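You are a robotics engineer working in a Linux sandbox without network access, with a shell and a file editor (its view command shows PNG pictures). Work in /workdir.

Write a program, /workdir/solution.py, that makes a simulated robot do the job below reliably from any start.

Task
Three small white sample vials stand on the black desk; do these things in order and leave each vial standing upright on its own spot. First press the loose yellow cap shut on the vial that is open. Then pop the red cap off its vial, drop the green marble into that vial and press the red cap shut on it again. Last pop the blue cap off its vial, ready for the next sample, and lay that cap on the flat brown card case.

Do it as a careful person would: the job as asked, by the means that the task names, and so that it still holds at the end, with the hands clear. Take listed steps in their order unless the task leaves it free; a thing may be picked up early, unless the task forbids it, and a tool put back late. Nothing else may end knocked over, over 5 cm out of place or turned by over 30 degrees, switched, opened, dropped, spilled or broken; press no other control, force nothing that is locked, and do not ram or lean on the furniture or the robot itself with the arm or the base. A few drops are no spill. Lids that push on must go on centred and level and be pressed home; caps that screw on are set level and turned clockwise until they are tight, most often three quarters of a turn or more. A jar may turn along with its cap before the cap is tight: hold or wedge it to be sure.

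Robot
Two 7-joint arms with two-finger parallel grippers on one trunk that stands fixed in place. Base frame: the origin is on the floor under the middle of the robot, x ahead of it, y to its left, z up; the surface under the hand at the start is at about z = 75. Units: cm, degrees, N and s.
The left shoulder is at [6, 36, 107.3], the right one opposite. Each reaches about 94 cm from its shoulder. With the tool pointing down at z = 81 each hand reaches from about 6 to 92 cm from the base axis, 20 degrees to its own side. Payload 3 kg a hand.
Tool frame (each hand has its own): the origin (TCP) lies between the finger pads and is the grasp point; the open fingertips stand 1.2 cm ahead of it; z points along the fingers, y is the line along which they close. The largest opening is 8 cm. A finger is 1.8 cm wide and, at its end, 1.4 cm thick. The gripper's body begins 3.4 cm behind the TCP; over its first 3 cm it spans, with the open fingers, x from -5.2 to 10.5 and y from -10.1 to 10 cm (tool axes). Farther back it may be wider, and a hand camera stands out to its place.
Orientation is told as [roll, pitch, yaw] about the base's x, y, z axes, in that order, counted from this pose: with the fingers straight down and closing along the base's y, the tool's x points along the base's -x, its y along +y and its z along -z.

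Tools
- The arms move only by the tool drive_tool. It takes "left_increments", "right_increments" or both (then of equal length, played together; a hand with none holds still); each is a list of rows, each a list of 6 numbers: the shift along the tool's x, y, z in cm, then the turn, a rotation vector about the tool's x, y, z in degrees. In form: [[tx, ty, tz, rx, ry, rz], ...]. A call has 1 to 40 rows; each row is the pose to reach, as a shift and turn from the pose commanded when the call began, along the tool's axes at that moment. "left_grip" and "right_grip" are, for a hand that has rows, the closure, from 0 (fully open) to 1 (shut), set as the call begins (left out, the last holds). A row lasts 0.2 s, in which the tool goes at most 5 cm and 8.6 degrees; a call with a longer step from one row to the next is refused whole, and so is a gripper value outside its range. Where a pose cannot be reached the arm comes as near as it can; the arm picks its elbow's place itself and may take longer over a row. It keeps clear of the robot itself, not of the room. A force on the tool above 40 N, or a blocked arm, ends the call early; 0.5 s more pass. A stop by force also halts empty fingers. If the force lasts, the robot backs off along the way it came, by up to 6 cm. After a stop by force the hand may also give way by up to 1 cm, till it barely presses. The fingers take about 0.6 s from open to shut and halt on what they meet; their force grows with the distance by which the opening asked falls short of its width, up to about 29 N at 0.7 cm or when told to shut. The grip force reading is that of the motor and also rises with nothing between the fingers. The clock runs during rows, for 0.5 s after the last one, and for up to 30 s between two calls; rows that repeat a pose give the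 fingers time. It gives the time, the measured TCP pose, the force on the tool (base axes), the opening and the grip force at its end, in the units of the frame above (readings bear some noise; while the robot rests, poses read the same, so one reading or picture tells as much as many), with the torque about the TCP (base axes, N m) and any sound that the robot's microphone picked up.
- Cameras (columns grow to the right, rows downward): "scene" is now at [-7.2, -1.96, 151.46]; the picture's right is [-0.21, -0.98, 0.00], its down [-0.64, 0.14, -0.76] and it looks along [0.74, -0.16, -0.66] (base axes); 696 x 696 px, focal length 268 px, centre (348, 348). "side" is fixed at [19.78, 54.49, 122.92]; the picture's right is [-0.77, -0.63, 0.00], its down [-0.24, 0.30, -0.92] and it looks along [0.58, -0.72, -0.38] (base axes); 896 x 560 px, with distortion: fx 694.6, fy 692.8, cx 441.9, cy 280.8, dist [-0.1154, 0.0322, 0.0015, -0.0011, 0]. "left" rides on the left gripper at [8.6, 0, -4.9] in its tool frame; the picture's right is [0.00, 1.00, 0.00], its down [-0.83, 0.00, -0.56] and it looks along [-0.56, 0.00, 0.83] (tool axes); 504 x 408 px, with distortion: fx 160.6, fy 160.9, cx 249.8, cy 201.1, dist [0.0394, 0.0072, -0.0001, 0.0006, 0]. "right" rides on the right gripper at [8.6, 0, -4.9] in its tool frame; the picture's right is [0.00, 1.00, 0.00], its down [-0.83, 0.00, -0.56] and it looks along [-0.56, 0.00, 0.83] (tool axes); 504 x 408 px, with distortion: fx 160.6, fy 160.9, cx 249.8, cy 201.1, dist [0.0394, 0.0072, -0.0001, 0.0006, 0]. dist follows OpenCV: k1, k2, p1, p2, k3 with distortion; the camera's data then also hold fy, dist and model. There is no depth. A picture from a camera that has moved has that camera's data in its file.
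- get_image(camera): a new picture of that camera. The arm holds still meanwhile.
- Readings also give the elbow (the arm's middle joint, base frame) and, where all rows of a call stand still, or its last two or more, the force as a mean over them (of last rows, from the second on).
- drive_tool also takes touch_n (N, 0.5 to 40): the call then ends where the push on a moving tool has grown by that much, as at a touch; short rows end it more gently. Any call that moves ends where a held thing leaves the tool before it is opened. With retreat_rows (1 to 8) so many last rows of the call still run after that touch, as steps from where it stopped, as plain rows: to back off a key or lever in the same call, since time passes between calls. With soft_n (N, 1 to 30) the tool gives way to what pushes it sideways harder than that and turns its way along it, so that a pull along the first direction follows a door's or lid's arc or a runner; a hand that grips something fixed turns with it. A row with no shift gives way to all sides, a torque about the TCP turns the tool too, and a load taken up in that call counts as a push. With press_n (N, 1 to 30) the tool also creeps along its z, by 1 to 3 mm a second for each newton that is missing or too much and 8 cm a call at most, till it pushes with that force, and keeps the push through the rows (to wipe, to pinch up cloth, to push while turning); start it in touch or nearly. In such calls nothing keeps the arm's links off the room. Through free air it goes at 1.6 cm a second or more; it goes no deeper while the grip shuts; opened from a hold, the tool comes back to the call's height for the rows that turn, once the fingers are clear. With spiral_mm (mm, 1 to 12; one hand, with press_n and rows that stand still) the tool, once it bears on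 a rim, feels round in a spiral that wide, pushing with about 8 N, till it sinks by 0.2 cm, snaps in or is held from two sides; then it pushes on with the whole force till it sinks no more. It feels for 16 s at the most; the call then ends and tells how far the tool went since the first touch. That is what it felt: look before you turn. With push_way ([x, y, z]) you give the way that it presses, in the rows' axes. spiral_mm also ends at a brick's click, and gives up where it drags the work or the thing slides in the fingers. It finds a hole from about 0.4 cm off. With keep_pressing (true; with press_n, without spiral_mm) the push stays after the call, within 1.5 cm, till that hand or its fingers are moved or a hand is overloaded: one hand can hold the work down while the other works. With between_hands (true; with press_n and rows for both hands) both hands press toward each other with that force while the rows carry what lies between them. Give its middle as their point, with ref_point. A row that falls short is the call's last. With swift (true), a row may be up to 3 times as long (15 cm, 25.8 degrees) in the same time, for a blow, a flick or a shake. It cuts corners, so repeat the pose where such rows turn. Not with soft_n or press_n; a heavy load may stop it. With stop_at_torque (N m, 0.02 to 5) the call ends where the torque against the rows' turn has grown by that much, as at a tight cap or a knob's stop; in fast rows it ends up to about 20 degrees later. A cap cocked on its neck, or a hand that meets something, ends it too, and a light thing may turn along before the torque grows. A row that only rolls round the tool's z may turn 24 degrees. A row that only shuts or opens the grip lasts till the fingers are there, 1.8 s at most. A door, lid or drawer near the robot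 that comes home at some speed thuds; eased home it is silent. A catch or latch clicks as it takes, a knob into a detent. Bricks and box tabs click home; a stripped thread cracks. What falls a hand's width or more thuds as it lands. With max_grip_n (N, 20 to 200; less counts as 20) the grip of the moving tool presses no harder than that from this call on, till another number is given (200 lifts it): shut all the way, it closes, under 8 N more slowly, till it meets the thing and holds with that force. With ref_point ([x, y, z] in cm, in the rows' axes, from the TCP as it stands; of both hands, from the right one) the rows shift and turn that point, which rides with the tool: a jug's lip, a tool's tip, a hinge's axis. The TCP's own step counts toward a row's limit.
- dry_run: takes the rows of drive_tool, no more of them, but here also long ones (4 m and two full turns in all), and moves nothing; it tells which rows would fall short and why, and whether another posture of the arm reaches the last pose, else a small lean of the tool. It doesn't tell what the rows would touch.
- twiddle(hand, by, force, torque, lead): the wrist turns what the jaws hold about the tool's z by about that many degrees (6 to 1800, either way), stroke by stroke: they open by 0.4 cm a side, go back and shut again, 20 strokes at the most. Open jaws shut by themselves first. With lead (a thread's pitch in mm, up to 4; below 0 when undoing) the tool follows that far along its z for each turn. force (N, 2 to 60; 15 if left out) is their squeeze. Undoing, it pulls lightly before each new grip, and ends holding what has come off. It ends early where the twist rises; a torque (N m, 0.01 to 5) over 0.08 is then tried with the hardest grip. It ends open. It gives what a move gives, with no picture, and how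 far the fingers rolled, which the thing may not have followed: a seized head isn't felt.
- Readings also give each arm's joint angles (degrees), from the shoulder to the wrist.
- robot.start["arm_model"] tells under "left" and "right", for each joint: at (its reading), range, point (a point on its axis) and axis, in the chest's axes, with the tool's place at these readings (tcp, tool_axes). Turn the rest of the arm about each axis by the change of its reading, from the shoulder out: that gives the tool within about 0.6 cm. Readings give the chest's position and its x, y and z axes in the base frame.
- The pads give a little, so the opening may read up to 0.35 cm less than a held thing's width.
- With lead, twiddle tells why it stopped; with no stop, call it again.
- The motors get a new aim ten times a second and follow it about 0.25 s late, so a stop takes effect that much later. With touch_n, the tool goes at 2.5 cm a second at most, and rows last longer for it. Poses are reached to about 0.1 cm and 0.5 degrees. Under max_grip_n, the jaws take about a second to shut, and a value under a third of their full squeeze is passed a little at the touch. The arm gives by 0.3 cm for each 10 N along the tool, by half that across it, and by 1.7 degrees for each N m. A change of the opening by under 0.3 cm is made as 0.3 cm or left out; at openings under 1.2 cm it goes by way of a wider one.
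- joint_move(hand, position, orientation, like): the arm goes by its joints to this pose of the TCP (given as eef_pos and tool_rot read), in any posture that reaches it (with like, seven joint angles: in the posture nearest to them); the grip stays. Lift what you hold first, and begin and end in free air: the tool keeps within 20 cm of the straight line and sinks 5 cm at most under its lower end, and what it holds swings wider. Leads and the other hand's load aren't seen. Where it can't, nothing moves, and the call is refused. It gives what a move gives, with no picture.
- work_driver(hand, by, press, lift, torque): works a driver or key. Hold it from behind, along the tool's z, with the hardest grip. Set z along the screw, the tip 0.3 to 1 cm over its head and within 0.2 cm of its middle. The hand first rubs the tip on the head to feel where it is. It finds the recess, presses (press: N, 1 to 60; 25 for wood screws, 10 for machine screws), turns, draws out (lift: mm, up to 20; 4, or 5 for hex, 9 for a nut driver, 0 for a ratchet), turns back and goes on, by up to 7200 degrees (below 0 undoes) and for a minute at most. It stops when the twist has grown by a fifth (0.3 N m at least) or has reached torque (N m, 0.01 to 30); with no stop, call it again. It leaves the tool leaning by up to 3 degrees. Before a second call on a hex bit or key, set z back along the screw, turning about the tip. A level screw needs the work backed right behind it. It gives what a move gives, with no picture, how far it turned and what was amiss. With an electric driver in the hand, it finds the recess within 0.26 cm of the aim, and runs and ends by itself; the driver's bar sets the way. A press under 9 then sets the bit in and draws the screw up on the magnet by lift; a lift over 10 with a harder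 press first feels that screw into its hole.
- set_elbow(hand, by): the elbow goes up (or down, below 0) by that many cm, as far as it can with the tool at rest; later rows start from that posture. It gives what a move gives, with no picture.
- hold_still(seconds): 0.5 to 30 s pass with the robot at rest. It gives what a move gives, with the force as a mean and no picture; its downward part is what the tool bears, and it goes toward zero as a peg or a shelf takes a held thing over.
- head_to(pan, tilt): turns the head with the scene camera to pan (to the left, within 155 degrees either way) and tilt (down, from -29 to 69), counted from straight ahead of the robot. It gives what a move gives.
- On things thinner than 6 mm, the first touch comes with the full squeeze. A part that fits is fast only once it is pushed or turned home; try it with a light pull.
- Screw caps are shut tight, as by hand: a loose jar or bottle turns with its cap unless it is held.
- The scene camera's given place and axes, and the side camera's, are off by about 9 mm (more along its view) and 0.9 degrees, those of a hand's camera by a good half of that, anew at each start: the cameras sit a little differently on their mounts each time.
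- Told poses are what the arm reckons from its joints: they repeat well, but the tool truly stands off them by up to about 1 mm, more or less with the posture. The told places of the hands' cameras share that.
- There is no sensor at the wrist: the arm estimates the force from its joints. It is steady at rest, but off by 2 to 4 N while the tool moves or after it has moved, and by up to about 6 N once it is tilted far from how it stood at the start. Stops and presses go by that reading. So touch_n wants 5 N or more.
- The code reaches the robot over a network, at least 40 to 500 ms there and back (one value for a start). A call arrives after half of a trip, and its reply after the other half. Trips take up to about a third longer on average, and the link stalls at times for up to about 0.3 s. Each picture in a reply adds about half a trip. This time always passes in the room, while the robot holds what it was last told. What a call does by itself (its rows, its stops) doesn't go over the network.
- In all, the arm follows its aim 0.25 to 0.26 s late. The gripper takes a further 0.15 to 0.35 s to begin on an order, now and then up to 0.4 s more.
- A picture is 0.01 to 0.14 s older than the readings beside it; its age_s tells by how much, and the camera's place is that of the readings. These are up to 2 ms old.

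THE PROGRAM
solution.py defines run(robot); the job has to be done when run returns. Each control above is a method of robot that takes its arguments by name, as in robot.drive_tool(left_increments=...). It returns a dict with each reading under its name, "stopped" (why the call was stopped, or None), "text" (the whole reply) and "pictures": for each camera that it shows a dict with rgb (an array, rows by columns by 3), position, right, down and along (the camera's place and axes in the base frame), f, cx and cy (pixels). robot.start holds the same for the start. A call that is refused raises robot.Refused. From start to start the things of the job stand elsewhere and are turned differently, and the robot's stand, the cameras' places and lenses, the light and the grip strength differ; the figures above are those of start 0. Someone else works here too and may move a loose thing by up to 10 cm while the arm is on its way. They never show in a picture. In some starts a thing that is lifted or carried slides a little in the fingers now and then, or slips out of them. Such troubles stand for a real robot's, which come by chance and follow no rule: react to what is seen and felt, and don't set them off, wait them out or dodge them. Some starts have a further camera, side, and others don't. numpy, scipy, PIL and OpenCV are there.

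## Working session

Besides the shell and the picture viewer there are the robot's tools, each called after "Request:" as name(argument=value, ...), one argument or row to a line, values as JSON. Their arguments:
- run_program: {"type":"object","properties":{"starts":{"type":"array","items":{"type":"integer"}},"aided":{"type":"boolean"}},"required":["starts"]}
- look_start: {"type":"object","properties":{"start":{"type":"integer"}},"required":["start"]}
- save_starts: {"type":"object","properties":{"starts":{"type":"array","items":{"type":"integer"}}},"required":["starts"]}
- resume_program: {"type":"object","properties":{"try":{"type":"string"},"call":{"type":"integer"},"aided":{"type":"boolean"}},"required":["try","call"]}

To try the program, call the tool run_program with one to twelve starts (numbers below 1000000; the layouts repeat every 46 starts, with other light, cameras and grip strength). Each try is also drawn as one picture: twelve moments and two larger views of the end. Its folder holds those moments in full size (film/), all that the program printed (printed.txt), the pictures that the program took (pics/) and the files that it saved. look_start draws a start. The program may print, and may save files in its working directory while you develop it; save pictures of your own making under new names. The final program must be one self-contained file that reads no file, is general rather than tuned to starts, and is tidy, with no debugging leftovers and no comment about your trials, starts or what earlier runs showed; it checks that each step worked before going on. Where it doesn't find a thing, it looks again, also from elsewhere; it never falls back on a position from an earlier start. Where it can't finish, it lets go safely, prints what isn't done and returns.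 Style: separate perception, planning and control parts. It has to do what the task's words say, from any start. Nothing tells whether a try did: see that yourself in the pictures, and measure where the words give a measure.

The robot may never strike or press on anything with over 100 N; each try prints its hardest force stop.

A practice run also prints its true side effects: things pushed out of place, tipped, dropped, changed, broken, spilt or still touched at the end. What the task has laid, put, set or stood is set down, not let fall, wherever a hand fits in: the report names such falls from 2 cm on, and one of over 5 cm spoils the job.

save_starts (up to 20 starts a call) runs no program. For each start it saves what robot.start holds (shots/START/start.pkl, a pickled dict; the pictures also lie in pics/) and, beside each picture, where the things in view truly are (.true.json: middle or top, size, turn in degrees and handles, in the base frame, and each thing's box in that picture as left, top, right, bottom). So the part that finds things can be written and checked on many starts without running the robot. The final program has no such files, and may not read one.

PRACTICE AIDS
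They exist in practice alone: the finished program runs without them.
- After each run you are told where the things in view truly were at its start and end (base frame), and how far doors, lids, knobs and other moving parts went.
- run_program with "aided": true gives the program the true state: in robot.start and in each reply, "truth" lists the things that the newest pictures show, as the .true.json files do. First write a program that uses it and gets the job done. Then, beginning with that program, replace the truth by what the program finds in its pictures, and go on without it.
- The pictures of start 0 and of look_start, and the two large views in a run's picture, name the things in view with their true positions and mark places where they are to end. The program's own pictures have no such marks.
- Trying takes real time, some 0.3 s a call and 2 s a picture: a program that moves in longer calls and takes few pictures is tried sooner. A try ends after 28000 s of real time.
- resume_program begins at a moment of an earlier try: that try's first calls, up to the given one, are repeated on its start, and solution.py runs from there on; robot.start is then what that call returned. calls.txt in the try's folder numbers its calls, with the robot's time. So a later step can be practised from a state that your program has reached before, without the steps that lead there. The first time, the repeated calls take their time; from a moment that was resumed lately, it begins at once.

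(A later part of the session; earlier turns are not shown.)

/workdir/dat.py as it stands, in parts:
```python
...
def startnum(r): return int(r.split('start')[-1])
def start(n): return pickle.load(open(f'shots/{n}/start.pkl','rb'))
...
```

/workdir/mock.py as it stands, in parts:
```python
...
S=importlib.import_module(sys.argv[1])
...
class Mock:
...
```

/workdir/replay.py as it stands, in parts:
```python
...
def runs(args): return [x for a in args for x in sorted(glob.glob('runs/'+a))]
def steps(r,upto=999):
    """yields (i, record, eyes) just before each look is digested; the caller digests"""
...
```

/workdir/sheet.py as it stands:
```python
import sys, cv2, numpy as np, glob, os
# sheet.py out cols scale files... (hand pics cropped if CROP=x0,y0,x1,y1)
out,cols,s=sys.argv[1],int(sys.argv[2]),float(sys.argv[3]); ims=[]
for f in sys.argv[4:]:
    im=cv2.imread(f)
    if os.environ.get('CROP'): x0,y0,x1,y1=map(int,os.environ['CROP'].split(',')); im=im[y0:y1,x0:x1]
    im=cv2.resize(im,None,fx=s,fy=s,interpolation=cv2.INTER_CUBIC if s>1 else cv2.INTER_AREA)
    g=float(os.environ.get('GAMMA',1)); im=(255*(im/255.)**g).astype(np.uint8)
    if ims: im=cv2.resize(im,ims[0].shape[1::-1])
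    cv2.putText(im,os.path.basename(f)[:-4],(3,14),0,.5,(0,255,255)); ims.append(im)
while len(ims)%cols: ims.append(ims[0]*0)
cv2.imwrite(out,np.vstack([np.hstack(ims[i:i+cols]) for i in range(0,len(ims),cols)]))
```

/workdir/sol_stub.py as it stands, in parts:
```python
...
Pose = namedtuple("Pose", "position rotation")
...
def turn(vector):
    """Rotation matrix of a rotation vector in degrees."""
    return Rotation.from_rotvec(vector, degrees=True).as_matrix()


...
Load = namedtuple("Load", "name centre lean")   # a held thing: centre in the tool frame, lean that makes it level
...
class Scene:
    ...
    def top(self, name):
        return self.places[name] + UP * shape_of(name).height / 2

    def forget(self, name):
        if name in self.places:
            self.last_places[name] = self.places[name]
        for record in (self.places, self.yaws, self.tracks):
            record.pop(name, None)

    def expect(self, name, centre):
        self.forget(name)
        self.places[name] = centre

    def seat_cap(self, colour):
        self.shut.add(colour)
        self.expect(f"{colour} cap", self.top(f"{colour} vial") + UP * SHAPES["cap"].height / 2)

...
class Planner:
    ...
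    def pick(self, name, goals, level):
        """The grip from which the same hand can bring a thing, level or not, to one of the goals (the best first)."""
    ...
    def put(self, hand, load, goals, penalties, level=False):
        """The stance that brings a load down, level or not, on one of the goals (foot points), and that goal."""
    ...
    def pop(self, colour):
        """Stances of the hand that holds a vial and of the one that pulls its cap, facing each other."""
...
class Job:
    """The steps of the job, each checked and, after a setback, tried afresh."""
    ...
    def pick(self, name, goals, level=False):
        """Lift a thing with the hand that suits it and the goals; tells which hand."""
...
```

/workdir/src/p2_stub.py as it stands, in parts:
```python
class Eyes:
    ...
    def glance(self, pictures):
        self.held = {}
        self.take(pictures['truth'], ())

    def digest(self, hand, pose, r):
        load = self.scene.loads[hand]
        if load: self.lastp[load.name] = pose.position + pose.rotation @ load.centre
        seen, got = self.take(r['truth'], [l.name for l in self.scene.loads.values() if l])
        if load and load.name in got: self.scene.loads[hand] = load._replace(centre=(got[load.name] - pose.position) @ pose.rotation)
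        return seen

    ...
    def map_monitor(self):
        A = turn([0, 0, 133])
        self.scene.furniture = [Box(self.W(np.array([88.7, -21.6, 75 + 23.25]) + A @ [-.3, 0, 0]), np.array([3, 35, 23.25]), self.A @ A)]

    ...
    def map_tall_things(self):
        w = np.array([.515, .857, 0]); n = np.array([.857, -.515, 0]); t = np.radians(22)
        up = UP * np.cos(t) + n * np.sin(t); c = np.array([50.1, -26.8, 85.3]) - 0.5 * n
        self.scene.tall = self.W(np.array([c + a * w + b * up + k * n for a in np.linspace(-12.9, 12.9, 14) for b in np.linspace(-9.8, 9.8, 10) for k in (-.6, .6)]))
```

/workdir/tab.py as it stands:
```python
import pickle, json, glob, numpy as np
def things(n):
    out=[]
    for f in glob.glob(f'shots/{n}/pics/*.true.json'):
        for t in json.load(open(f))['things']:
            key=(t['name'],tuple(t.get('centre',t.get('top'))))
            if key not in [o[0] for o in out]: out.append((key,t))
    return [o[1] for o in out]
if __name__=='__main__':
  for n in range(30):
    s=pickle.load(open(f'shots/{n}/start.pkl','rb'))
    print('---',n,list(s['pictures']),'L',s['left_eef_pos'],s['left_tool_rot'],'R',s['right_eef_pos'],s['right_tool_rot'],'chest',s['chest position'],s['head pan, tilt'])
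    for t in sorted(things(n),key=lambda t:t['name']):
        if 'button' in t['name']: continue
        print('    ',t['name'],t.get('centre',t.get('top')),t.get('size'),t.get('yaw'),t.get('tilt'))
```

```bash
cd /workdir; cat > spots.py <<'E'
import sys, numpy as np, time
sys.argv=['x','sol_stub']+sys.argv[1:]
import mock; S=mock.S
n=int(sys.argv[2]); colour=sys.argv[3]
m=mock.Mock(n); J=S.Job(m); J.eyes.glance(m.start['pictures']); J.eyes.map_monitor(); J.eyes.map_tall_things(); sc=J.scene; sc.homes=dict(sc.places); sc.seat_cap('yellow')
P=J.planner; orig=P.cheapest; last={}
def ch(options,purpose):
    last['c']=[o[0] for o in options]; last['p']=[o[1] for o in options]; return None
P.cheapest=ch
o=np.array(m.tab['centre'])-[54.4,11.5,85.1]
print({k:v.round(1).tolist() for k,v in sc.places.items()})
for x in (45,47,49,52,55,58):
    row=[]
    for y in range(27,52,3):
        p=np.array([x,y,77.])+o
        if min(np.linalg.norm((p-c)[:2]) for k,c in sc.places.items() if colour not in k)<3.5: row.append('   ----    '); continue
        sc.expect(colour+' vial',p); sc.seat_cap(colour); P.pop(colour)
        row.append('%5.1f/%5.1f'%tuple(last['c']))
    print(x,' '.join(row),flush=True)
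E
export OMP_NUM_THREADS=1 OPENBLAS_NUM_THREADS=1; (python spots.py 35 red > /tmp/a1; python spots.py 35 blue >> /tmp/a1) & (python spots.py 39 red > /tmp/a2; python spots.py 39 blue >> /tmp/a2); wait; echo "y(35 frame)= 27 30 ... 51; left-holds/right-holds"; cat /tmp/a1 /tmp/a2
```

```text
y(35 frame)= 27 30 ... 51; left-holds/right-holds
{'yellow vial': [53.1, 36.0, 77.0], 'blue vial': [46.5, 44.0, 77.0], 'red vial': [46.1, 55.1, 77.0], 'red cap': [46.1, 55.1, 79.4], 'blue cap': [46.5, 44.0, 79.4], 'marble': [62.7, 70.0, 75.8], 'card': [49.3, 67.9, 75.6], 'yellow cap': [53.1, 36.0, 79.4]}
{'yellow vial': [53.1, 36.0, 77.0], 'blue vial': [46.5, 44.0, 77.0], 'red vial': [46.1, 55.1, 77.0], 'red cap': [46.1, 55.1, 79.4], 'blue cap': [46.5, 44.0, 79.4], 'marble': [62.7, 70.0, 75.8], 'card': [49.3, 67.9, 75.6], 'yellow cap': [53.1, 36.0, 79.4]}
{'yellow vial': [48.1, 31.0, 77.0], 'blue vial': [41.5, 39.0, 77.0], 'red vial': [41.1, 50.1, 77.0], 'red cap': [41.1, 50.1, 79.4], 'blue cap': [41.5, 39.0, 79.4], 'marble': [38.2, 57.7, 75.8], 'card': [48.6, 52.9, 75.6], 'yellow cap': [48.1, 31.0, 79.4]}
{'yellow vial': [48.1, 31.0, 77.0], 'blue vial': [41.5, 39.0, 77.0], 'red vial': [41.1, 50.1, 77.0], 'red cap': [41.1, 50.1, 79.4], 'blue cap': [41.5, 39.0, 79.4], 'marble': [38.2, 57.7, 75.8], 'card': [48.6, 52.9, 75.6], 'yellow cap': [48.1, 31.0, 79.4]}Traceback (most recent call last):
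  File "/workdir/spots.py", line 17, in <module>
    sc.expect(colour+' vial',p); sc.seat_cap(colour); P.pop(colour)
                                                      ~~~~~^^^^^^^^
  File "/workdir/sol_stub.py", line 1372, in g
    else: PLANS.append(name + ' ' + ' '.join(_describe(x) for x in ([r] if isinstance(r, Stance) else r) if isinstance(x, Stance)))
                                                                    ^^^^^^^^^^^^^^^^^^^^^^^^^^^^^^^^^^^
TypeError: 'NoneType' object is not iterable
Traceback (most recent call last):
  File "/workdir/spots.py", line 17, in <module>
    sc.expect(colour+' vial',p); sc.seat_cap(colour); P.pop(colour)
                                                      ~~~~~^^^^^^^^
  File "/workdir/sol_stub.py", line 1372, in g
    else: PLANS.append(name + ' ' + ' '.join(_describe(x) for x in ([r] if isinstance(r, Stance) else r) if isinstance(x, Stance)))
                                                                    ^^^^^^^^^^^^^^^^^^^^^^^^^^^^^^^^^^^
TypeError: 'NoneType' object is not iterable
Traceback (most recent call last):
  File "/workdir/spots.py", line 17, in <module>
    sc.expect(colour+' vial',p); sc.seat_cap(colour); P.pop(colour)
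                                                      ~~~~~^^^^^^^^
  File "/workdir/sol_stub.py", line 1372, in g
    else: PLANS.append(name + ' ' + ' '.join(_describe(x) for x in ([r] if isinstance(r, Stance) else r) if isinstance(x, Stance)))
                                                                    ^^^^^^^^^^^^^^^^^^^^^^^^^^^^^^^^^^^
TypeError: 'NoneType' object is not iterable
Traceback (most recent call last):
  File "/workdir/spots.py", line 17, in <module>
    sc.expect(colour+' vial',p); sc.seat_cap(colour); P.pop(colour)
                                                      ~~~~~^^^^^^^^
  File "/workdir/sol_stub.py", line 1372, in g
    else: PLANS.append(name + ' ' + ' '.join(_describe(x) for x in ([r] if isinstance(r, Stance) else r) if isinstance(x, Stance)))
                                                                    ^^^^^^^^^^^^^^^^^^^^^^^^^^^^^^^^^^^
TypeError: 'NoneType' object is not iterable
```

```bash
cd /workdir; cat src/trace.py; sed -i 's/last\[.p.\]=\[o\[1\] for o in options\]; return None/last["p"]=[o[1] for o in options]; return min(options,key=lambda o:o[0])[1]/' spots.py
export OMP_NUM_THREADS=1 OPENBLAS_NUM_THREADS=1; (python spots.py 35 red > /tmp/a1; python spots.py 35 blue >> /tmp/a1) & (python spots.py 39 red > /tmp/a2; python spots.py 39 blue >> /tmp/a2); wait; echo "y(35 frame)= 27 30 ... 51; left-holds/right-holds"; cat /tmp/a1 /tmp/a2 | grep -v yellow
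```

```text
# DEV trace
import pickle as _pickle, inspect as _inspect, time as _time
class _Spy:
    def __init__(s, r):
        s.r = r; s.start = r.start; s.Refused = r.Refused; s.f = open('trace.txt', 'w'); s.n = 0; s.looks = 0; s.truth = None; s.true = {}; s.errs = {}
        if type(r).__name__ != 'Mock': _pickle.dump(dict(r.start), open('start.pkl', 'wb'))
    def __getattr__(s, name):
        def call(**k):
            s.n += 1
            where = '/'.join(f.function for f in _inspect.stack()[1:11][::-1] if f.function not in ('<lambda>', 'attempt', 'achieve', 'run', 'drive', '<genexpr>', '<listcomp>', 'perform', 'hop', 'carry_to_vial', 'order', 'photograph'))
            try: r = getattr(s.r, name)(**k)
            except s.Refused as e: print(s.n, where, 'REFUSED', e, file=s.f, flush=True); raise
            if name == 'get_image':
                print(s.n, where, 'image', s.looks, k['camera'], file=s.f, flush=True); s.image = r; s.where = where; return r
            hs = [h for h in HANDS if h + '_increments' in k or k.get('hand') == h]
            if name == 'drive_tool' and len(hs) == 1: k['like'] = 0
            extra = [l for l in r['text'].split('\n') if l and not l.startswith(('t:', 'left_', 'right_', 'chest', 'head pan', 'stops so far')) and 'joints allow' not in l]
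            print(s.n, r['t'], where, *[(h[0], r[h + '_eef_pos'], r[h + '_ft_force'], r[h + '_width'], r[h + '_grip_force']) for h in hs],
                  *([np.round(np.array(r[hs[0] + '_joint angles']) - k['like']).astype(int)] if 'like' in k else []), *extra, file=s.f, flush=True)
            for l in extra:
                if not l.startswith('heard: pop') and not l.startswith('heard: snap'): print('call', s.n, where, l[:130])
            s.last = r
            return r
        return call
def _named(spy, job, truth):
    from scipy.optimize import linear_sum_assignment
    got = {}; sc = job.scene; ref = {**sc.last_places, **sc.places, **{l.name: job.load_place(h) for h, l in sc.loads.items() if l}}
    for kind, word in (('vial', 'sample vial'), ('cap', 'sample vial lid')):
        L = [np.array(t['centre']) for t in truth if t['name'] == word]; N = [f'{c} {kind}' for c in COLOURS]
        if L:
            C = np.array([[np.linalg.norm(ref[n] - l) ** .5 if n in ref else 3 for n in N] for l in L])
            for i, j in zip(*linear_sum_assignment(C)): got[N[j]] = L[i]
    for t in truth:
        if t['name'] in ('marble', 'card case'): got[t['name'].split()[0]] = np.array(t['centre'])
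    return got
def run(robot):
    t = _time.process_time(); spy = _Spy(robot); PLANS.clear(); job = Job(spy); look = job.look
    def spied(hand):
        sc = job.scene; load = sc.loads[hand]; before = dict(sc.places); mapped = bool(sc.homes)
        seen = look(hand); r = spy.image
        if 'rgb' in r['pictures'][hand]:
            got = _named(spy, job, r['truth']) if 'truth' in r else {}
            _pickle.dump(dict(hand=hand, pose=tuple(job.driver.pose(hand)), width=job.driver.width(hand), load=load and tuple(load), picture=r['pictures'][hand], truth=r.get('truth', []),
                              got=got, shut=set(sc.shut), mapped=mapped, where=spy.where, est=dict(sc.places), yaws=dict(sc.yaws), seen=seen, before=before), open(f'look{spy.looks:03d}.pkl', 'wb'))
            notes = [f'{n} moved to {sc.places[n].round(1)}' for n in seen if mapped and n in before and np.linalg.norm(before[n] - sc.places[n]) > 1]
            notes += [f'{n} off {(sc.places[n] - got[n]).round(1)}' for n in seen if mapped and n in got and np.linalg.norm(got[n] - sc.places[n]) > (1 if n == 'card' else .6)]
            notes += [f'{n} on edge {sc.yaws[n]}' for n in seen if n in sc.yaws and n != 'card']
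            if load and np.linalg.norm(sc.loads[hand].centre - load.centre) > .25: notes.append(f'{load.name} slid {(sc.loads[hand].centre - load.centre).round(2)}')
            print('   ', *[f"{n} {sc.places[n].round(2)}" for n in sorted(seen)], *([f'load {sc.loads[hand].centre.round(2)}'] if load else []), file=spy.f, flush=True)
            if notes: print('look', spy.looks, '; '.join(notes))
        spy.looks += 1
        return seen
    job.look = spied; job.run()
    print('; '.join(PLANS)); print('calls', spy.n, 'robot time', spy.last['t'], 'cpu %.0f' % (_time.process_time() - t))
def _describe(st):
    return f"{st.hand[0]}({azimuth_of(ahead_of(st.pose.rotation)):.0f},{lean_of(st.pose.rotation):.0f})"
PLANS = []
def _wrap(name):
    f = getattr(Planner, name)
    def g(self, *a, **k):
        r = f(self, *a, **k)
        if name == 'ferry': PLANS.append('h%.0f' % (np.median([s.pose.position[2] for s in r]) - 76.5) if r else 'NOFERRY')
        else: PLANS.append(name + ' ' + ' '.join(_describe(x) for x in ([r] if isinstance(r, Stance) else r) if isinstance(x, Stance)))
        return r
    setattr(Planner, name, g)
for _n in ('pick', 'put', 'pop', 'ferry'): _wrap(_n)
y(35 frame)= 27 30 ... 51; left-holds/right-holds
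45   inf/  inf   inf/ 94.5   inf/147.5   inf/ 24.7   inf/ 17.3    ----        ----       inf/  inf   inf/  inf
47   inf/  inf   inf/  inf   inf/  inf   inf/ 51.4   inf/ 86.9    ----        ----       inf/  inf   inf/  inf
49   inf/  inf   inf/  inf   inf/  inf   inf/ 25.4   inf/  inf    ----        ----       inf/  inf   inf/  inf
52   inf/  inf   inf/  inf    ----        ----        ----       inf/  inf   inf/  inf   inf/  inf   inf/  inf
55   inf/  inf   inf/  inf   inf/  inf    ----     120.8/  inf   inf/  inf   inf/  inf   inf/  inf   inf/  inf
58   inf/  inf   inf/  inf   inf/  inf   inf/  inf   inf/  inf   inf/  inf   inf/  inf   inf/  inf   inf/  inf
45   inf/  inf   inf/ 94.5   inf/147.5   inf/ 10.7  46.3/  3.1   inf/  2.4   inf/ 17.2   inf/  inf   inf/  inf
47   inf/  inf   inf/  inf   inf/  inf   inf/ 51.4 124.2/ 12.3   inf/  6.2   inf/  inf   inf/  inf   inf/  inf
49   inf/  inf   inf/  inf   inf/  inf   inf/ 24.2   inf/ 53.6  20.5/  7.7   inf/  inf   inf/  inf   inf/  inf
52   inf/  inf   inf/  inf    ----        ----        ----      64.0/  inf   inf/  inf   inf/  inf   inf/  inf
55   inf/  inf   inf/  inf   inf/  inf    ----     120.8/  inf   inf/  inf   inf/  inf   inf/  inf   inf/  inf
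58   inf/  inf   inf/  inf   inf/  inf   inf/  inf   inf/  inf   inf/  inf   inf/  inf   inf/  inf   inf/  inf
45   inf/  inf   inf/ 94.2   inf/ 74.0   inf/ 19.8   inf/ 14.3    ----        ----      20.1/  inf  58.5/  inf
47   inf/  inf   inf/  inf   inf/  inf   inf/ 53.0   inf/ 42.7    ----        ----      77.3/  inf 162.5/  inf
49   inf/  inf   inf/  inf   inf/  inf   inf/ 27.2   inf/  inf    ----        ----      85.3/  inf   inf/  inf
52   inf/  inf   inf/  inf    ----        ----        ----     137.8/  inf  23.8/  inf 113.4/  inf   inf/  inf
55   inf/  inf   inf/  inf   inf/  inf    ----       inf/  inf 188.1/  inf  22.6/  inf  56.9/  inf   inf/  inf
58   inf/  inf   inf/  inf   inf/  inf   inf/  inf   inf/  inf   inf/  inf 111.4/  inf   inf/  inf   inf/  inf
45   inf/  inf   inf/ 94.2   inf/ 74.0   inf/ 11.7  78.5/  4.3   inf/  2.4   inf/  5.2  29.1/  9.2   inf/ 18.2
47   inf/  inf   inf/  inf   inf/  inf   inf/ 53.0 127.4/ 13.1   inf/  4.4   inf/ 10.3  59.9/ 12.3   inf/ 66.9
49   inf/  inf   inf/  inf   inf/  inf   inf/ 26.0   inf/ 45.4  12.7/  7.9   inf/  7.8  37.2/ 17.3   inf/  inf
52   inf/  inf   inf/  inf    ----        ----        ----      67.7/ 57.9   inf/  inf   inf/  inf   inf/  inf
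55   inf/  inf   inf/  inf   inf/  inf    ----       inf/  inf 188.1/  inf  20.4/  inf  56.9/  inf   inf/  inf
58   inf/  inf   inf/  inf   inf/  inf   inf/  inf   inf/  inf   inf/  inf 111.4/  inf   inf/  inf   inf/  inf
```

```bash
cd /workdir; cat > spots2.py <<'E'
import sys, numpy as np, time
sys.argv=['x','sol_stub']+sys.argv[1:]
import mock; S=mock.S
n=int(sys.argv[2]); colour='red'
m=mock.Mock(n); J=S.Job(m); J.eyes.glance(m.start['pictures']); J.eyes.map_monitor(); J.eyes.map_tall_things(); sc=J.scene; sc.homes=dict(sc.places); sc.seat_cap('yellow')
P=J.planner; orig=P.cheapest; last={}
def ch(options,purpose):
    last['c']=[o[0] for o in options]; last['p']=[o[1] for o in options]; return min(options,key=lambda o:o[0])[1]
P.cheapest=ch
o=np.array(m.tab['centre'])-[54.4,11.5,85.1]; home=sc.places['red vial']
for lift in (3,6.5):
  print('lift',lift)
  for x in (45,48,51,55):
    row=[]
    for y in range(33,52,3):
        p=np.array([x,y,77.+lift])+o
        sc.expect(colour+' vial',p); sc.seat_cap(colour); P.pop(colour)
        row.append('%5.1f/%5.1f'%tuple(last['c']))
    print(x,' '.join(row),flush=True)
sc.expect('red vial',home); sc.shut.remove('red'); sc.forget('red cap')
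print('cap spots: right put / left pick; y=27..48')
load=S.Load('red cap',np.array([-.8,0,.6]),64.)
for x in (44,46,48,50,52,55,58,61):
    row=[]
    for y in range(27,49,3):
        p=np.array([x,y,75.])+o
        if min(np.linalg.norm((p-c)[:2]) for k,c in sc.places.items())<3.5: row.append('   ----    '); continue
        P.put('right',load,p[None],np.zeros(1)); a=last['c'][0]
        sc.places['red cap']=p+[0,0,.45]; P.pick('red cap',[sc.top('red vial')],True); sc.forget('red cap')
        row.append('%5.1f/%5.1f'%(a,last['c'][0]))
    print(x,' '.join(row),flush=True)
E
export OMP_NUM_THREADS=1 OPENBLAS_NUM_THREADS=1; (python spots2.py 35 > /tmp/a1) & (python spots2.py 39 > /tmp/a2); wait; echo "y(35 frame)= 33 ... 51; left-holds/right-holds"; cat /tmp/a1 /tmp/a2 | grep -v yellow
```

```text
y(35 frame)= 33 ... 51; left-holds/right-holds
lift 3
45  61.9/ 10.4   inf/  3.4  28.9/  3.1   4.1/  0.3  18.3/  inf   inf/  inf   inf/  inf
48   inf/ 18.0   inf/  4.5   inf/  6.6 328.8/  inf   6.1/ 20.7   inf/  inf   inf/  inf
51   inf/247.4   inf/ 29.1 132.6/  inf  11.8/  inf   inf/  inf   inf/  inf   inf/  inf
55   inf/  inf   inf/  inf  47.2/  inf   inf/  inf   inf/  inf   inf/  inf   inf/  inf
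lift 6.5
45   2.5/  7.7   2.4/  1.8   1.5/  1.7   0.3/  0.1   0.6/  0.4   7.0/  inf   inf/  inf
48   6.3/  8.6   6.1/  3.7   5.9/  3.1   0.8/  0.3   1.7/  1.8   inf/  inf   inf/  inf
51  85.3/ 43.9  49.8/ 23.3  21.2/  7.2   4.3/  2.6  10.9/  inf   inf/  inf   inf/  inf
55   inf/  inf   inf/  inf 328.3/ 36.5  13.0/  inf   inf/  inf   inf/  inf   inf/  inf
cap spots: right put / left pick; y=27..48
44   4.7/  2.9   3.6/  1.7   3.7/  1.2   4.4/  1.7   6.7/  0.9    ----        ----       inf/  2.4
46 146.4/  5.6   4.3/  2.1   7.6/  3.2   5.7/  1.7   8.3/  1.4    ----        ----       inf/  3.0
48   inf/ 45.6   7.1/  6.4   inf/  3.9  15.8/  3.1   inf/  3.4    ----        ----       inf/  2.3
50   inf/  inf  18.9/ 11.2   inf/ 19.7    ----       inf/  3.1   inf/  4.9   inf/ 10.8   inf/  0.3
52   inf/  inf   inf/ 13.7    ----        ----        ----       inf/  2.5   inf/  0.9   inf/  0.2
55   inf/  inf   inf/ 13.2   inf/ 41.8    ----       inf/  4.0   inf/  1.0   inf/  0.7   inf/  0.6
58   inf/ 51.3   inf/  8.2   inf/  6.2   inf/  2.7   inf/  2.1   inf/  1.1   inf/  0.7   inf/  0.5
61   inf/  4.3   inf/  4.2   inf/  5.0   inf/  2.5   inf/  2.9   inf/  2.0   inf/  0.8   inf/  0.8
lift 3
45  63.7/  8.8   inf/  4.5  80.6/  2.6   6.8/  2.3  16.3/ 31.5   4.1/  inf   8.3/ 13.1
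48   inf/ 20.0   inf/  6.5   inf/ 10.3 328.8/  inf   9.3/ 28.8   5.6/  7.2  10.5/141.8
51   inf/249.2   inf/ 30.9 137.6/  inf  17.3/  inf  10.1/ 17.0   8.6/  inf  18.6/  inf
55   inf/  inf   inf/  inf   inf/  inf   inf/  inf  13.1/ 50.1  15.5/ 26.8   inf/  inf
lift 6.5
45   3.6/  4.1   4.2/  2.8   3.6/  1.0   3.5/  1.1   1.9/  1.6   3.8/  2.4   6.1/  4.5
48   8.3/ 10.7   8.2/  5.7   6.5/  5.1   6.6/  4.0   3.9/  5.1   4.9/  4.3   7.9/  6.2
51  87.5/ 45.9  52.4/ 25.4  13.2/  9.2   9.8/  9.6   6.2/  8.7   6.5/  7.5  11.8/  9.6
55   inf/  inf   inf/  inf   inf/ 78.1  33.4/ 77.9  11.6/ 10.2  13.2/ 10.9   inf/  inf
cap spots: right put / left pick; y=27..48
44   3.5/  4.0   3.2/  2.4   3.3/  2.5   3.4/  2.0   4.3/  1.7    ----        ----       inf/  4.0
46   9.4/ 13.0   4.0/  3.7   7.7/  3.4   5.5/  3.3   7.2/  2.8    ----        ----       inf/  4.4
48   inf/ 52.0   6.5/  8.0  14.4/  5.1  17.6/  3.9   inf/  3.9    ----        ----       inf/  3.3
50   inf/  inf  17.3/ 10.2   inf/ 11.5    ----       inf/  5.2   inf/  4.2   inf/  7.1   inf/  2.5
52   inf/  inf   inf/ 15.9    ----        ----        ----       inf/  3.5   inf/  2.3   inf/  2.6
55   inf/  inf   inf/ 16.0   inf/ 41.1    ----       inf/  6.9   inf/  2.3  19.7/  2.0   inf/  1.4
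58   inf/ 30.8   inf/  9.6   inf/  8.3   inf/  5.6   inf/  2.6   inf/  2.3   inf/  2.4   inf/  1.6
61   inf/  7.5   inf/  7.9   inf/  5.2   inf/  4.3   inf/  3.6   inf/  2.7   inf/  1.7   inf/  1.7
```

```bash
cd /workdir; P=runs/021_start32/pics; GAMMA=0.7 python sheet.py v/s32c.png 3 1.0 $P/{421_right,428_right,431_right,453_right}.png runs/021_start35/pics/{000_left,012_left}.png; python - <<'E'
import json
for n in ('421','428','431','453'):
    j=json.load(open(f'/workdir/runs/021_start32/pics/{n}_right.json')); print(n,{k:j[k] for k in j if k in('position','along','time_s','t')})
E
tail -12 runs/021_start32/calls.txt; cat replay.py; grep -n "def carve_tablet" -A32 src/p2_vision.py
```

```text
421 {'position': [78.11, 1.8, 84.54], 'along': [-0.1737, 0.0356, -0.9842]}
428 {'position': [70.01, 10.05, 91.02], 'along': [-0.1758, -0.0218, -0.9842]}
431 {'position': [73.49, 10.26, 89.34], 'along': [-0.1761, -0.0213, -0.9842]}
453 {'position': [73.97, -0.42, 89.05], 'along': [-0.3467, 0.1518, -0.9257]}
399 617.4 s drive_tool
400 618.5 s drive_tool
401 620.2 s drive_tool
402 631.0 s drive_tool
403 632.5 s joint_move
404 634.0 s drive_tool
405 635.5 s drive_tool
406 635.6 s get_image
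407 638.2 s joint_move
408 639.8 s joint_move
409 641.2 s joint_move
410 642.7 s joint_move
"""replay.py runglob.. : recorded looks through Eyes, against truth"""
import sys,time,os
os.environ['OMP_NUM_THREADS']='1'; os.environ['OPENBLAS_NUM_THREADS']='1'
src=''.join(open('/workdir/src/'+f).read() for f in ('p0_head.py','p1_body.py','p2_vision.py','p2_scene.py','p2_percept.py','p3_plan.py'))
exec(compile(src,'cat.py','exec')); open('/workdir/v/cat.py','w').write(src)
from dat import *
cv2.setNumThreads(1); np.set_printoptions(suppress=True,precision=2,linewidth=200)
class R: pass
def runs(args): return [x for a in args for x in sorted(glob.glob('runs/'+a))]
def steps(r,upto=999):
    """yields (i, record, eyes) just before each look is digested; the caller digests"""
    L=looks(r); rob=R(); rob.start=pickle.load(open(r+'/start.pkl','rb')) if glob.glob(r+'/start.pkl') else start(startnum(r)); e=Eyes(); sc=e.scene
    e.glance(rob.start['pictures']); prev={}
    for i,d in enumerate(L[:upto]):
        if d.get('mapped',i>=8) and not sc.homes: e.map_card(); e.map_tall_things(); sc.homes=dict(sc.places)
        h=d['hand']
        for c in COLOURS:
            if c in d['shut'] and c not in sc.shut: sc.seat_cap(c); sc.loads[h]=None
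            if c not in d['shut'] and c in sc.shut: sc.shut.remove(c)
        if d['load'] and not sc.loads[h]:
            ld=Load(*d['load']); sc.loads[h]=ld; sc.forget(ld.name)
        if not d['load']:
            for k in HANDS:
                if sc.loads[k]: sc.last_places[sc.loads[k].name]=lastload; sc.loads[k]=None
        else: lastload=d['pose'][0]+d['pose'][1]@d['load'][1]
        if 'inspect' in d.get('where',''):
            for n in prev:
                if n not in d['before']: sc.forget(n)
        prev=d.get('est',{})
        yield i,d,e
def upto(r,k):
    for i,d,e in steps(r):
        if i==k: return d,e
        e.digest(d['hand'],Pose(*d['pose']),d['picture'])
def replay(r,verbose=False):
    t0=time.process_time(); true={}; errs={}; log=[]; was=None; surveyed=False
    for i,d,e in steps(r,60):
        sc=e.scene; h=d['hand']; pose=Pose(*d['pose']); true.update(d['got']); msg=''
        if sc.homes and not surveyed:
            surveyed=True; bad={n:np.linalg.norm(sc.places[n]-true[n]) if n in sc.places else 99 for n in true}
            msg+=''.join(' SURVEY %s %.2f'%(n,v) for n,v in bad.items() if v>(.6 if n=='card' else .35))
        seen=e.digest(h,pose,d['picture']); w=d.get('where','')
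        cands=[n for n in true if not(sc.loads[h] and sc.loads[h].name==n) and not('vial' in n and n.split()[0] in sc.shut)]
        tg=min(cands,key=lambda n:np.linalg.norm((true[n]-pose.position)*LEVEL)) if 'approach' in w or 'let_go' in w else None
        if 'let_go' in w and was: tg=was[0]
        if 'carry/drift' in w: tg='card' if 'set_down' in w else 'red vial' if d['load'][0]=='marble' else d['load'][0].split()[0]+' vial'
        if tg:
            if tg in seen:
                er=np.linalg.norm(sc.places[tg]-true[tg]); errs.setdefault(tg.split()[-1],[]).append(er)
                if er>(.22 if tg!='card' else .6): msg+=f' target {tg} err {(sc.places[tg]-true[tg]).round(2)}'
            else: msg+=f' MISSED {tg} ({w.split("/spied")[0]})'
        if sc.loads[h] and sc.loads[h].name in d['got']:
            v=pose.position+pose.rotation@sc.loads[h].centre-d['got'][sc.loads[h].name]; errs.setdefault('load',[]).append(np.linalg.norm(v[:2]))
            if np.linalg.norm(v[:2])>.22: msg+=f' load err {v.round(2)}'
        for n in seen:
            if n in d['got'] and sc.homes and np.linalg.norm(sc.places[n]-true[n])>(.6 if n!='card' else 1): msg+=f' OFF {n} {(sc.places[n]-true[n]).round(1)}'
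            if n in HUES and n in sc.yaws: msg+=f' EDGE {n} {sc.yaws[n]}'
        was=d['load']
        if verbose: msg+=' '+str(sorted(seen))
        if msg: log.append(f'  {i}{h[0]}{msg}')
    return '\n'.join([r[5:]+' cpu %.0f '%(time.process_time()-t0)+' '.join('%s %.2f/%.2f'%(k,np.mean(v),np.max(v)) for k,v in errs.items())]+log[:12])
if __name__=='__main__':
    import multiprocessing as mp
    for s in mp.Pool(2).imap(replay,runs(sys.argv[1:])): print(s,flush=True)
273:def carve_tablet(views, middle, height):
274-    """Points on the hull of the tablet: of the space over the desk that looks blue from wherever it is seen.
275-
276-    A picture counts against a place only where it is bright enough to tell, or else half.
277-    """
278-    cell = 0.8
279-    ticks = [np.arange(-48.0, 48.1, cell)] * 2 + [np.arange(0.6, height, cell)]
280-    cells = np.indices([len(tick) for tick in ticks]).reshape(3, -1).T
281-    points, ayes, noes = middle + np.column_stack(combinations(*ticks)), np.zeros(len(cells)), np.zeros(len(cells))
282-    for view in views:
283-        if view.source in HANDS:
284-            pixels = view.project(points)
285-            blue = sample(np.where(own_hand_mask(view), np.nan, tablet_mask(view, 1)), pixels)
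286-            dark = sample(view.rgb.max(axis=2), pixels) < 0.12 * np.percentile(view.rgb, 97)
287-            ayes, noes = ayes + (blue >= 0.1), noes + (blue < 0.1) * np.where(dark, 0.5, 1.0)
288-            cells, points, ayes, noes = (values[noes < 1] for values in (cells, points, ayes, noes))
289-    for view in views:
290-        if view.source not in HANDS:
291-            ayes += 2 * (sample(tablet_mask(view, 3), view.project(points)) > 0.1)
292-    solid = ayes >= 4 + 6 * noes
293-    grid = np.zeros([len(tick) for tick in ticks], bool)
294-    grid[tuple(cells[solid].T)] = True
295-    parts = label(binary_dilation(grid, iterations=2))[0][tuple(cells[solid].T)]
296-    bodies = [points[solid][parts == part] for part in np.unique(parts)]
297-    return np.vstack([np.zeros((0, 3))] + [hull_points(body, 1.5) for body in bodies
298-                                           if len(body) > 100 and np.ptp(body[:, 2]) > 2 * SHAPES["vial"].height])
299-
300-
301-def hull_points(points, spacing):
302-    """Evenly spread points on the convex hull of the given ones, its corners first."""
303-    hull = ConvexHull(points, qhull_options="QJ")
304-    shares = np.array([(a, b, 1 - a - b) for a, b in itertools.product(np.linspace(0, 1, 21), repeat=2) if a + b <= 1])
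305-    spread = np.vstack([points[hull.vertices], (shares @ points[hull.simplices]).reshape(-1, 3)])
```

View /workdir/v/s32c.png

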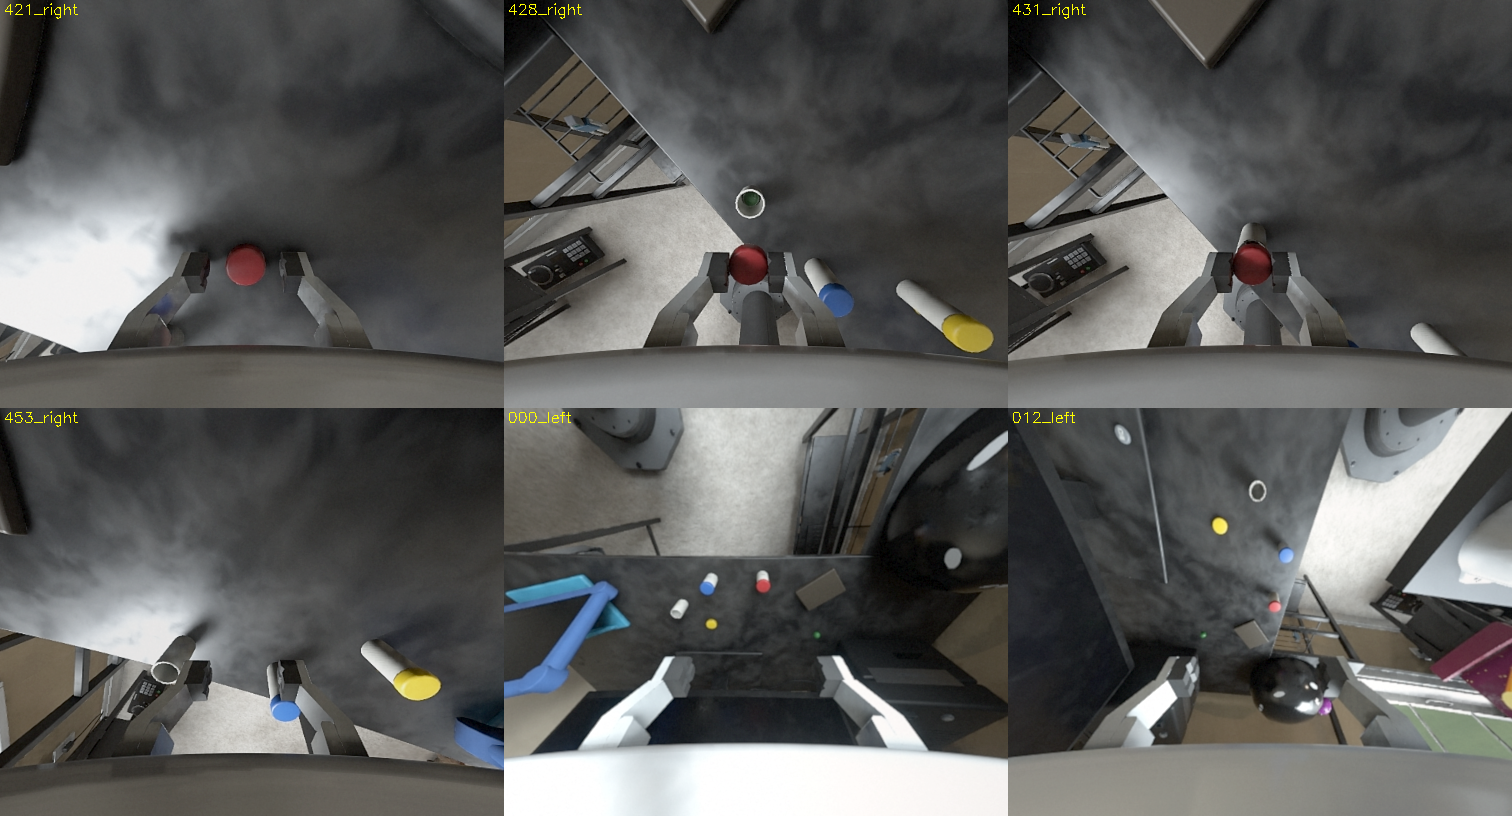

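```bash
cd /workdir; cat > tabedge.py <<'E'
from replay import *
def f(r):
    for i,d,e in steps(r,14):
        if e.scene.homes: break
        e.digest(d['hand'],Pose(*d['pose']),d['picture'])
    from tab import things
    tab=[t for t in things(startnum(r)%46) if t['name']=='tablet'][0]
    A=turn([0,0,tab['yaw']+76]); T=(e.scene.tall-tab['centre'])@A+[54.4,11.5,85.1]
    near=T[T[:,1]>18]
    return r[5:]+' x min %.1f (end %.1f) y max %.1f x max %.1f n %d'%(T[:,0].min(),near[:,0].min(),T[:,1].max(),T[:,0].max(),len(T))
if __name__=='__main__':
    import multiprocessing as mp
    for s in mp.Pool(2).imap(f,runs(sys.argv[1:])): print(s,flush=True)
E
python tabedge.py '019_*' '017_*'
```

```text
019_start4 x min 45.9 (end 46.0) y max 25.2 x max 61.1 n 906
019_start53 x min 45.5 (end 46.0) y max 25.1 x max 62.3 n 884
019_start6 x min 45.7 (end 45.7) y max 25.6 x max 62.1 n 885
019_start64 x min 45.3 (end 45.4) y max 25.1 x max 61.6 n 947
019_start65 x min 45.5 (end 45.7) y max 25.1 x max 61.3 n 825
019_start66 x min 45.6 (end 45.9) y max 25.3 x max 61.5 n 872
019_start67 x min 45.8 (end 46.1) y max 25.3 x max 61.6 n 849
019_start68 x min 45.6 (end 45.9) y max 25.1 x max 61.4 n 892
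019_start69 x min 45.6 (end 45.7) y max 25.0 x max 61.4 n 907
019_start70 x min 45.6 (end 45.7) y max 25.5 x max 62.0 n 974
017_start0 x min 45.4 (end 45.6) y max 25.1 x max 61.8 n 927
017_start11 x min 45.8 (end 46.6) y max 25.7 x max 61.7 n 867
017_start13 x min 45.7 (end 46.1) y max 25.4 x max 61.6 n 974
017_start17 x min 46.0 (end 46.1) y max 25.1 x max 61.8 n 880
017_start25 x min 46.1 (end 46.3) y max 25.1 x max 61.9 n 920
017_start27 x min 45.6 (end 45.6) y max 25.0 x max 60.9 n 917
017_start3 x min 45.6 (end 45.8) y max 24.9 x max 61.4 n 914
017_start5 x min 45.8 (end 46.0) y max 25.2 x max 61.0 n 867
```

```bash
cd /workdir; grep -h "slid" runs/01[3-9]*/printed.txt | cut -c1-110 | head -40; grep -l "left the tool" runs/0[12]*/printed.txt | tr '\n' ' '; for r in runs/019_start64 runs/017_start27 runs/012_start7; do grep -B3 "left the tool" $r/trace.txt | cut -c1-190; done
```

```text
look 22 red cap slid [-0.09 -0.23 -0.07]
look 33 red cap slid [ 0.43 -0.19  0.28]
look 14 yellow cap slid [ 0.23 -0.01  0.1 ]
look 27 marble slid [ 0.12 -0.24  0.05]
look 47 blue cap slid [ 0.23 -0.1   0.1 ]
look 48 blue cap slid [-0.29  0.09 -0.13]
look 37 red cap slid [ 0.46 -0.17  0.1 ]
look 42 red cap slid [-0.64  0.12 -0.37]
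look 42 blue cap slid [0.17 0.01 0.2 ]
look 13 yellow cap slid [-0.18  0.18 -0.04]
look 35 red cap slid [0.   0.01 0.46]
look 22 red cap slid [-0.   -0.16 -0.3 ]
look 46 blue cap slid [ 0.   -0.06 -0.29]
look 14 yellow cap slid [ 0.   -0.05  0.31]
look 54 blue cap slid [ 0.    0.09 -0.24]
look 22 red cap slid [-0.   -0.13 -0.27]
look 43 blue cap slid [-0.   -0.16 -0.24]
look 33 red cap slid [0.   0.04 0.42]
look 60 blue cap slid [ 0.    0.06 -0.28]
look 28 marble slid [-0.   -0.26  0.03]
runs/012_start7/printed.txt runs/017_start27/printed.txt runs/019_start64/printed.txt runs/021_start32/printed.txt runs/021_start36/printed.txt runs/021_start38/printed.txt     card [78.92 -7.87 75.6 ] yellow cap [ 71.36 -11.92  75.45] yellow vial [ 63.07 -11.82  77.  ]
58 111.1 close_vial/pick/clasp/grip ('r', [71.34, -11.97, 76.4], [0.4, -1.2, 0.6], 2.41, 35.3) [18 54  1 80 11 53 45]
59 112.4 close_vial/pick/back_out/move ('r', [71.33, -11.97, 78.85], [0.3, -1.5, -1.7], 2.41, 35.2) [18 51  1 82 11 55 45]
60 115.6 close_vial/carry2/carry/go/glide ('r', [68.33, -12.11, 82.83], [1.1, -1.1, -0.2], 0.0, 27.1) [17 43  3 89  6 57 32] stopped in row 11 (right hand): the held thing left the tool; the
--
233 465.9 open_vial/set_down/carry2/carry/go/glide ('r', [76.35, -5.22, 80.47], [0.4, 0.9, -2.3], 2.41, 35.0) [ 2  0 -2  0  2 -1  0]
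234 open_vial/set_down/carry2/carry/drift/spied/look image 46 right
    card [78.92 -7.87 75.6 ] load [-0.7   0.07  0.82]
235 468.0 open_vial/set_down/carry2/carry/move ('r', [77.77, -6.66, 80.5], [0.9, 0.3, -1.5], 0.0, 27.7) [ 32  60  -2  71 -64  55 -62] stopped in row 3 (right hand): the held thing left the t
231 384.5 open_vial/back_out/move ('r', [64.2, 4.94, 82.84], [1.3, 1.7, 0.2], 2.4, 32.2) [20 58  2 74 64 78 48]
232 397.3 open_vial/set_down/carry/go/glide ('r', [69.58, 3.28, 82.9], [0.3, 1.2, -0.4], 2.4, 31.8) [22 52  0 85 80 55 52]
233 400.3 open_vial/set_down/carry/go/glide ('r', [74.98, 1.7, 82.9], [0.0, 1.5, -0.7], 2.4, 32.2) [25 52  1 84 94 31 59]
234 402.7 open_vial/set_down/carry/go/glide ('r', [79.07, 0.58, 82.84], [-0.6, 2.9, 0.0], 0.0, 24.6) [30 58  0 74 96 14 73] stopped in row 9 (right hand): the held thing left the tool; the c
207 271.0 open_vial/set_down/carry/go/travel ('r', [67.67, 1.33, 86.81], [-0.3, 0.5, -0.6], 2.4, 36.3) [0 0 1 0 0 0 0] 
208 273.1 open_vial/set_down/carry/go/travel ('r', [69.47, -1.81, 86.42], [-0.4, 1.4, 0.2], 2.4, 36.5) [ 0  0  0  0 -1  0  0] 
209 275.1 open_vial/set_down/carry/go/travel ('r', [72.29, -4.22, 90.89], [-1.3, 2.3, -1.1], 2.42, 35.9) [0 0 0 0 0 0 0] 
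210 276.9 open_vial/set_down/carry/go/travel ('r', [73.53, -4.13, 97.05], [-0.9, 2.1, 0.5], 0.0, 26.4) [ 1  3 -2 -5  0 10 16] stopped (right hand): the held thing left the tool; the commande
--
232 lay_on_card/set_down/carry/drift/look/look image {'camera': 'left'}
233 309.0 lay_on_card/set_down/carry/move ('l', [85.19, 8.82, 78.73], [-0.3, -0.3, 2.7], 2.2, 35.9) [  19   69    2   56  -25   36 -132] 
234 lay_on_card/set_down/carry/look/look image {'camera': 'left'}
235 310.3 lay_on_card/set_down/ease/move ('l', [85.2, 9.01, 77.78], [-1.8, 0.0, 0.6], 0.0, 27.5) [  19   70    2   56  -25   36 -132] stopped in row 2 (left hand): the held thing left the to
```

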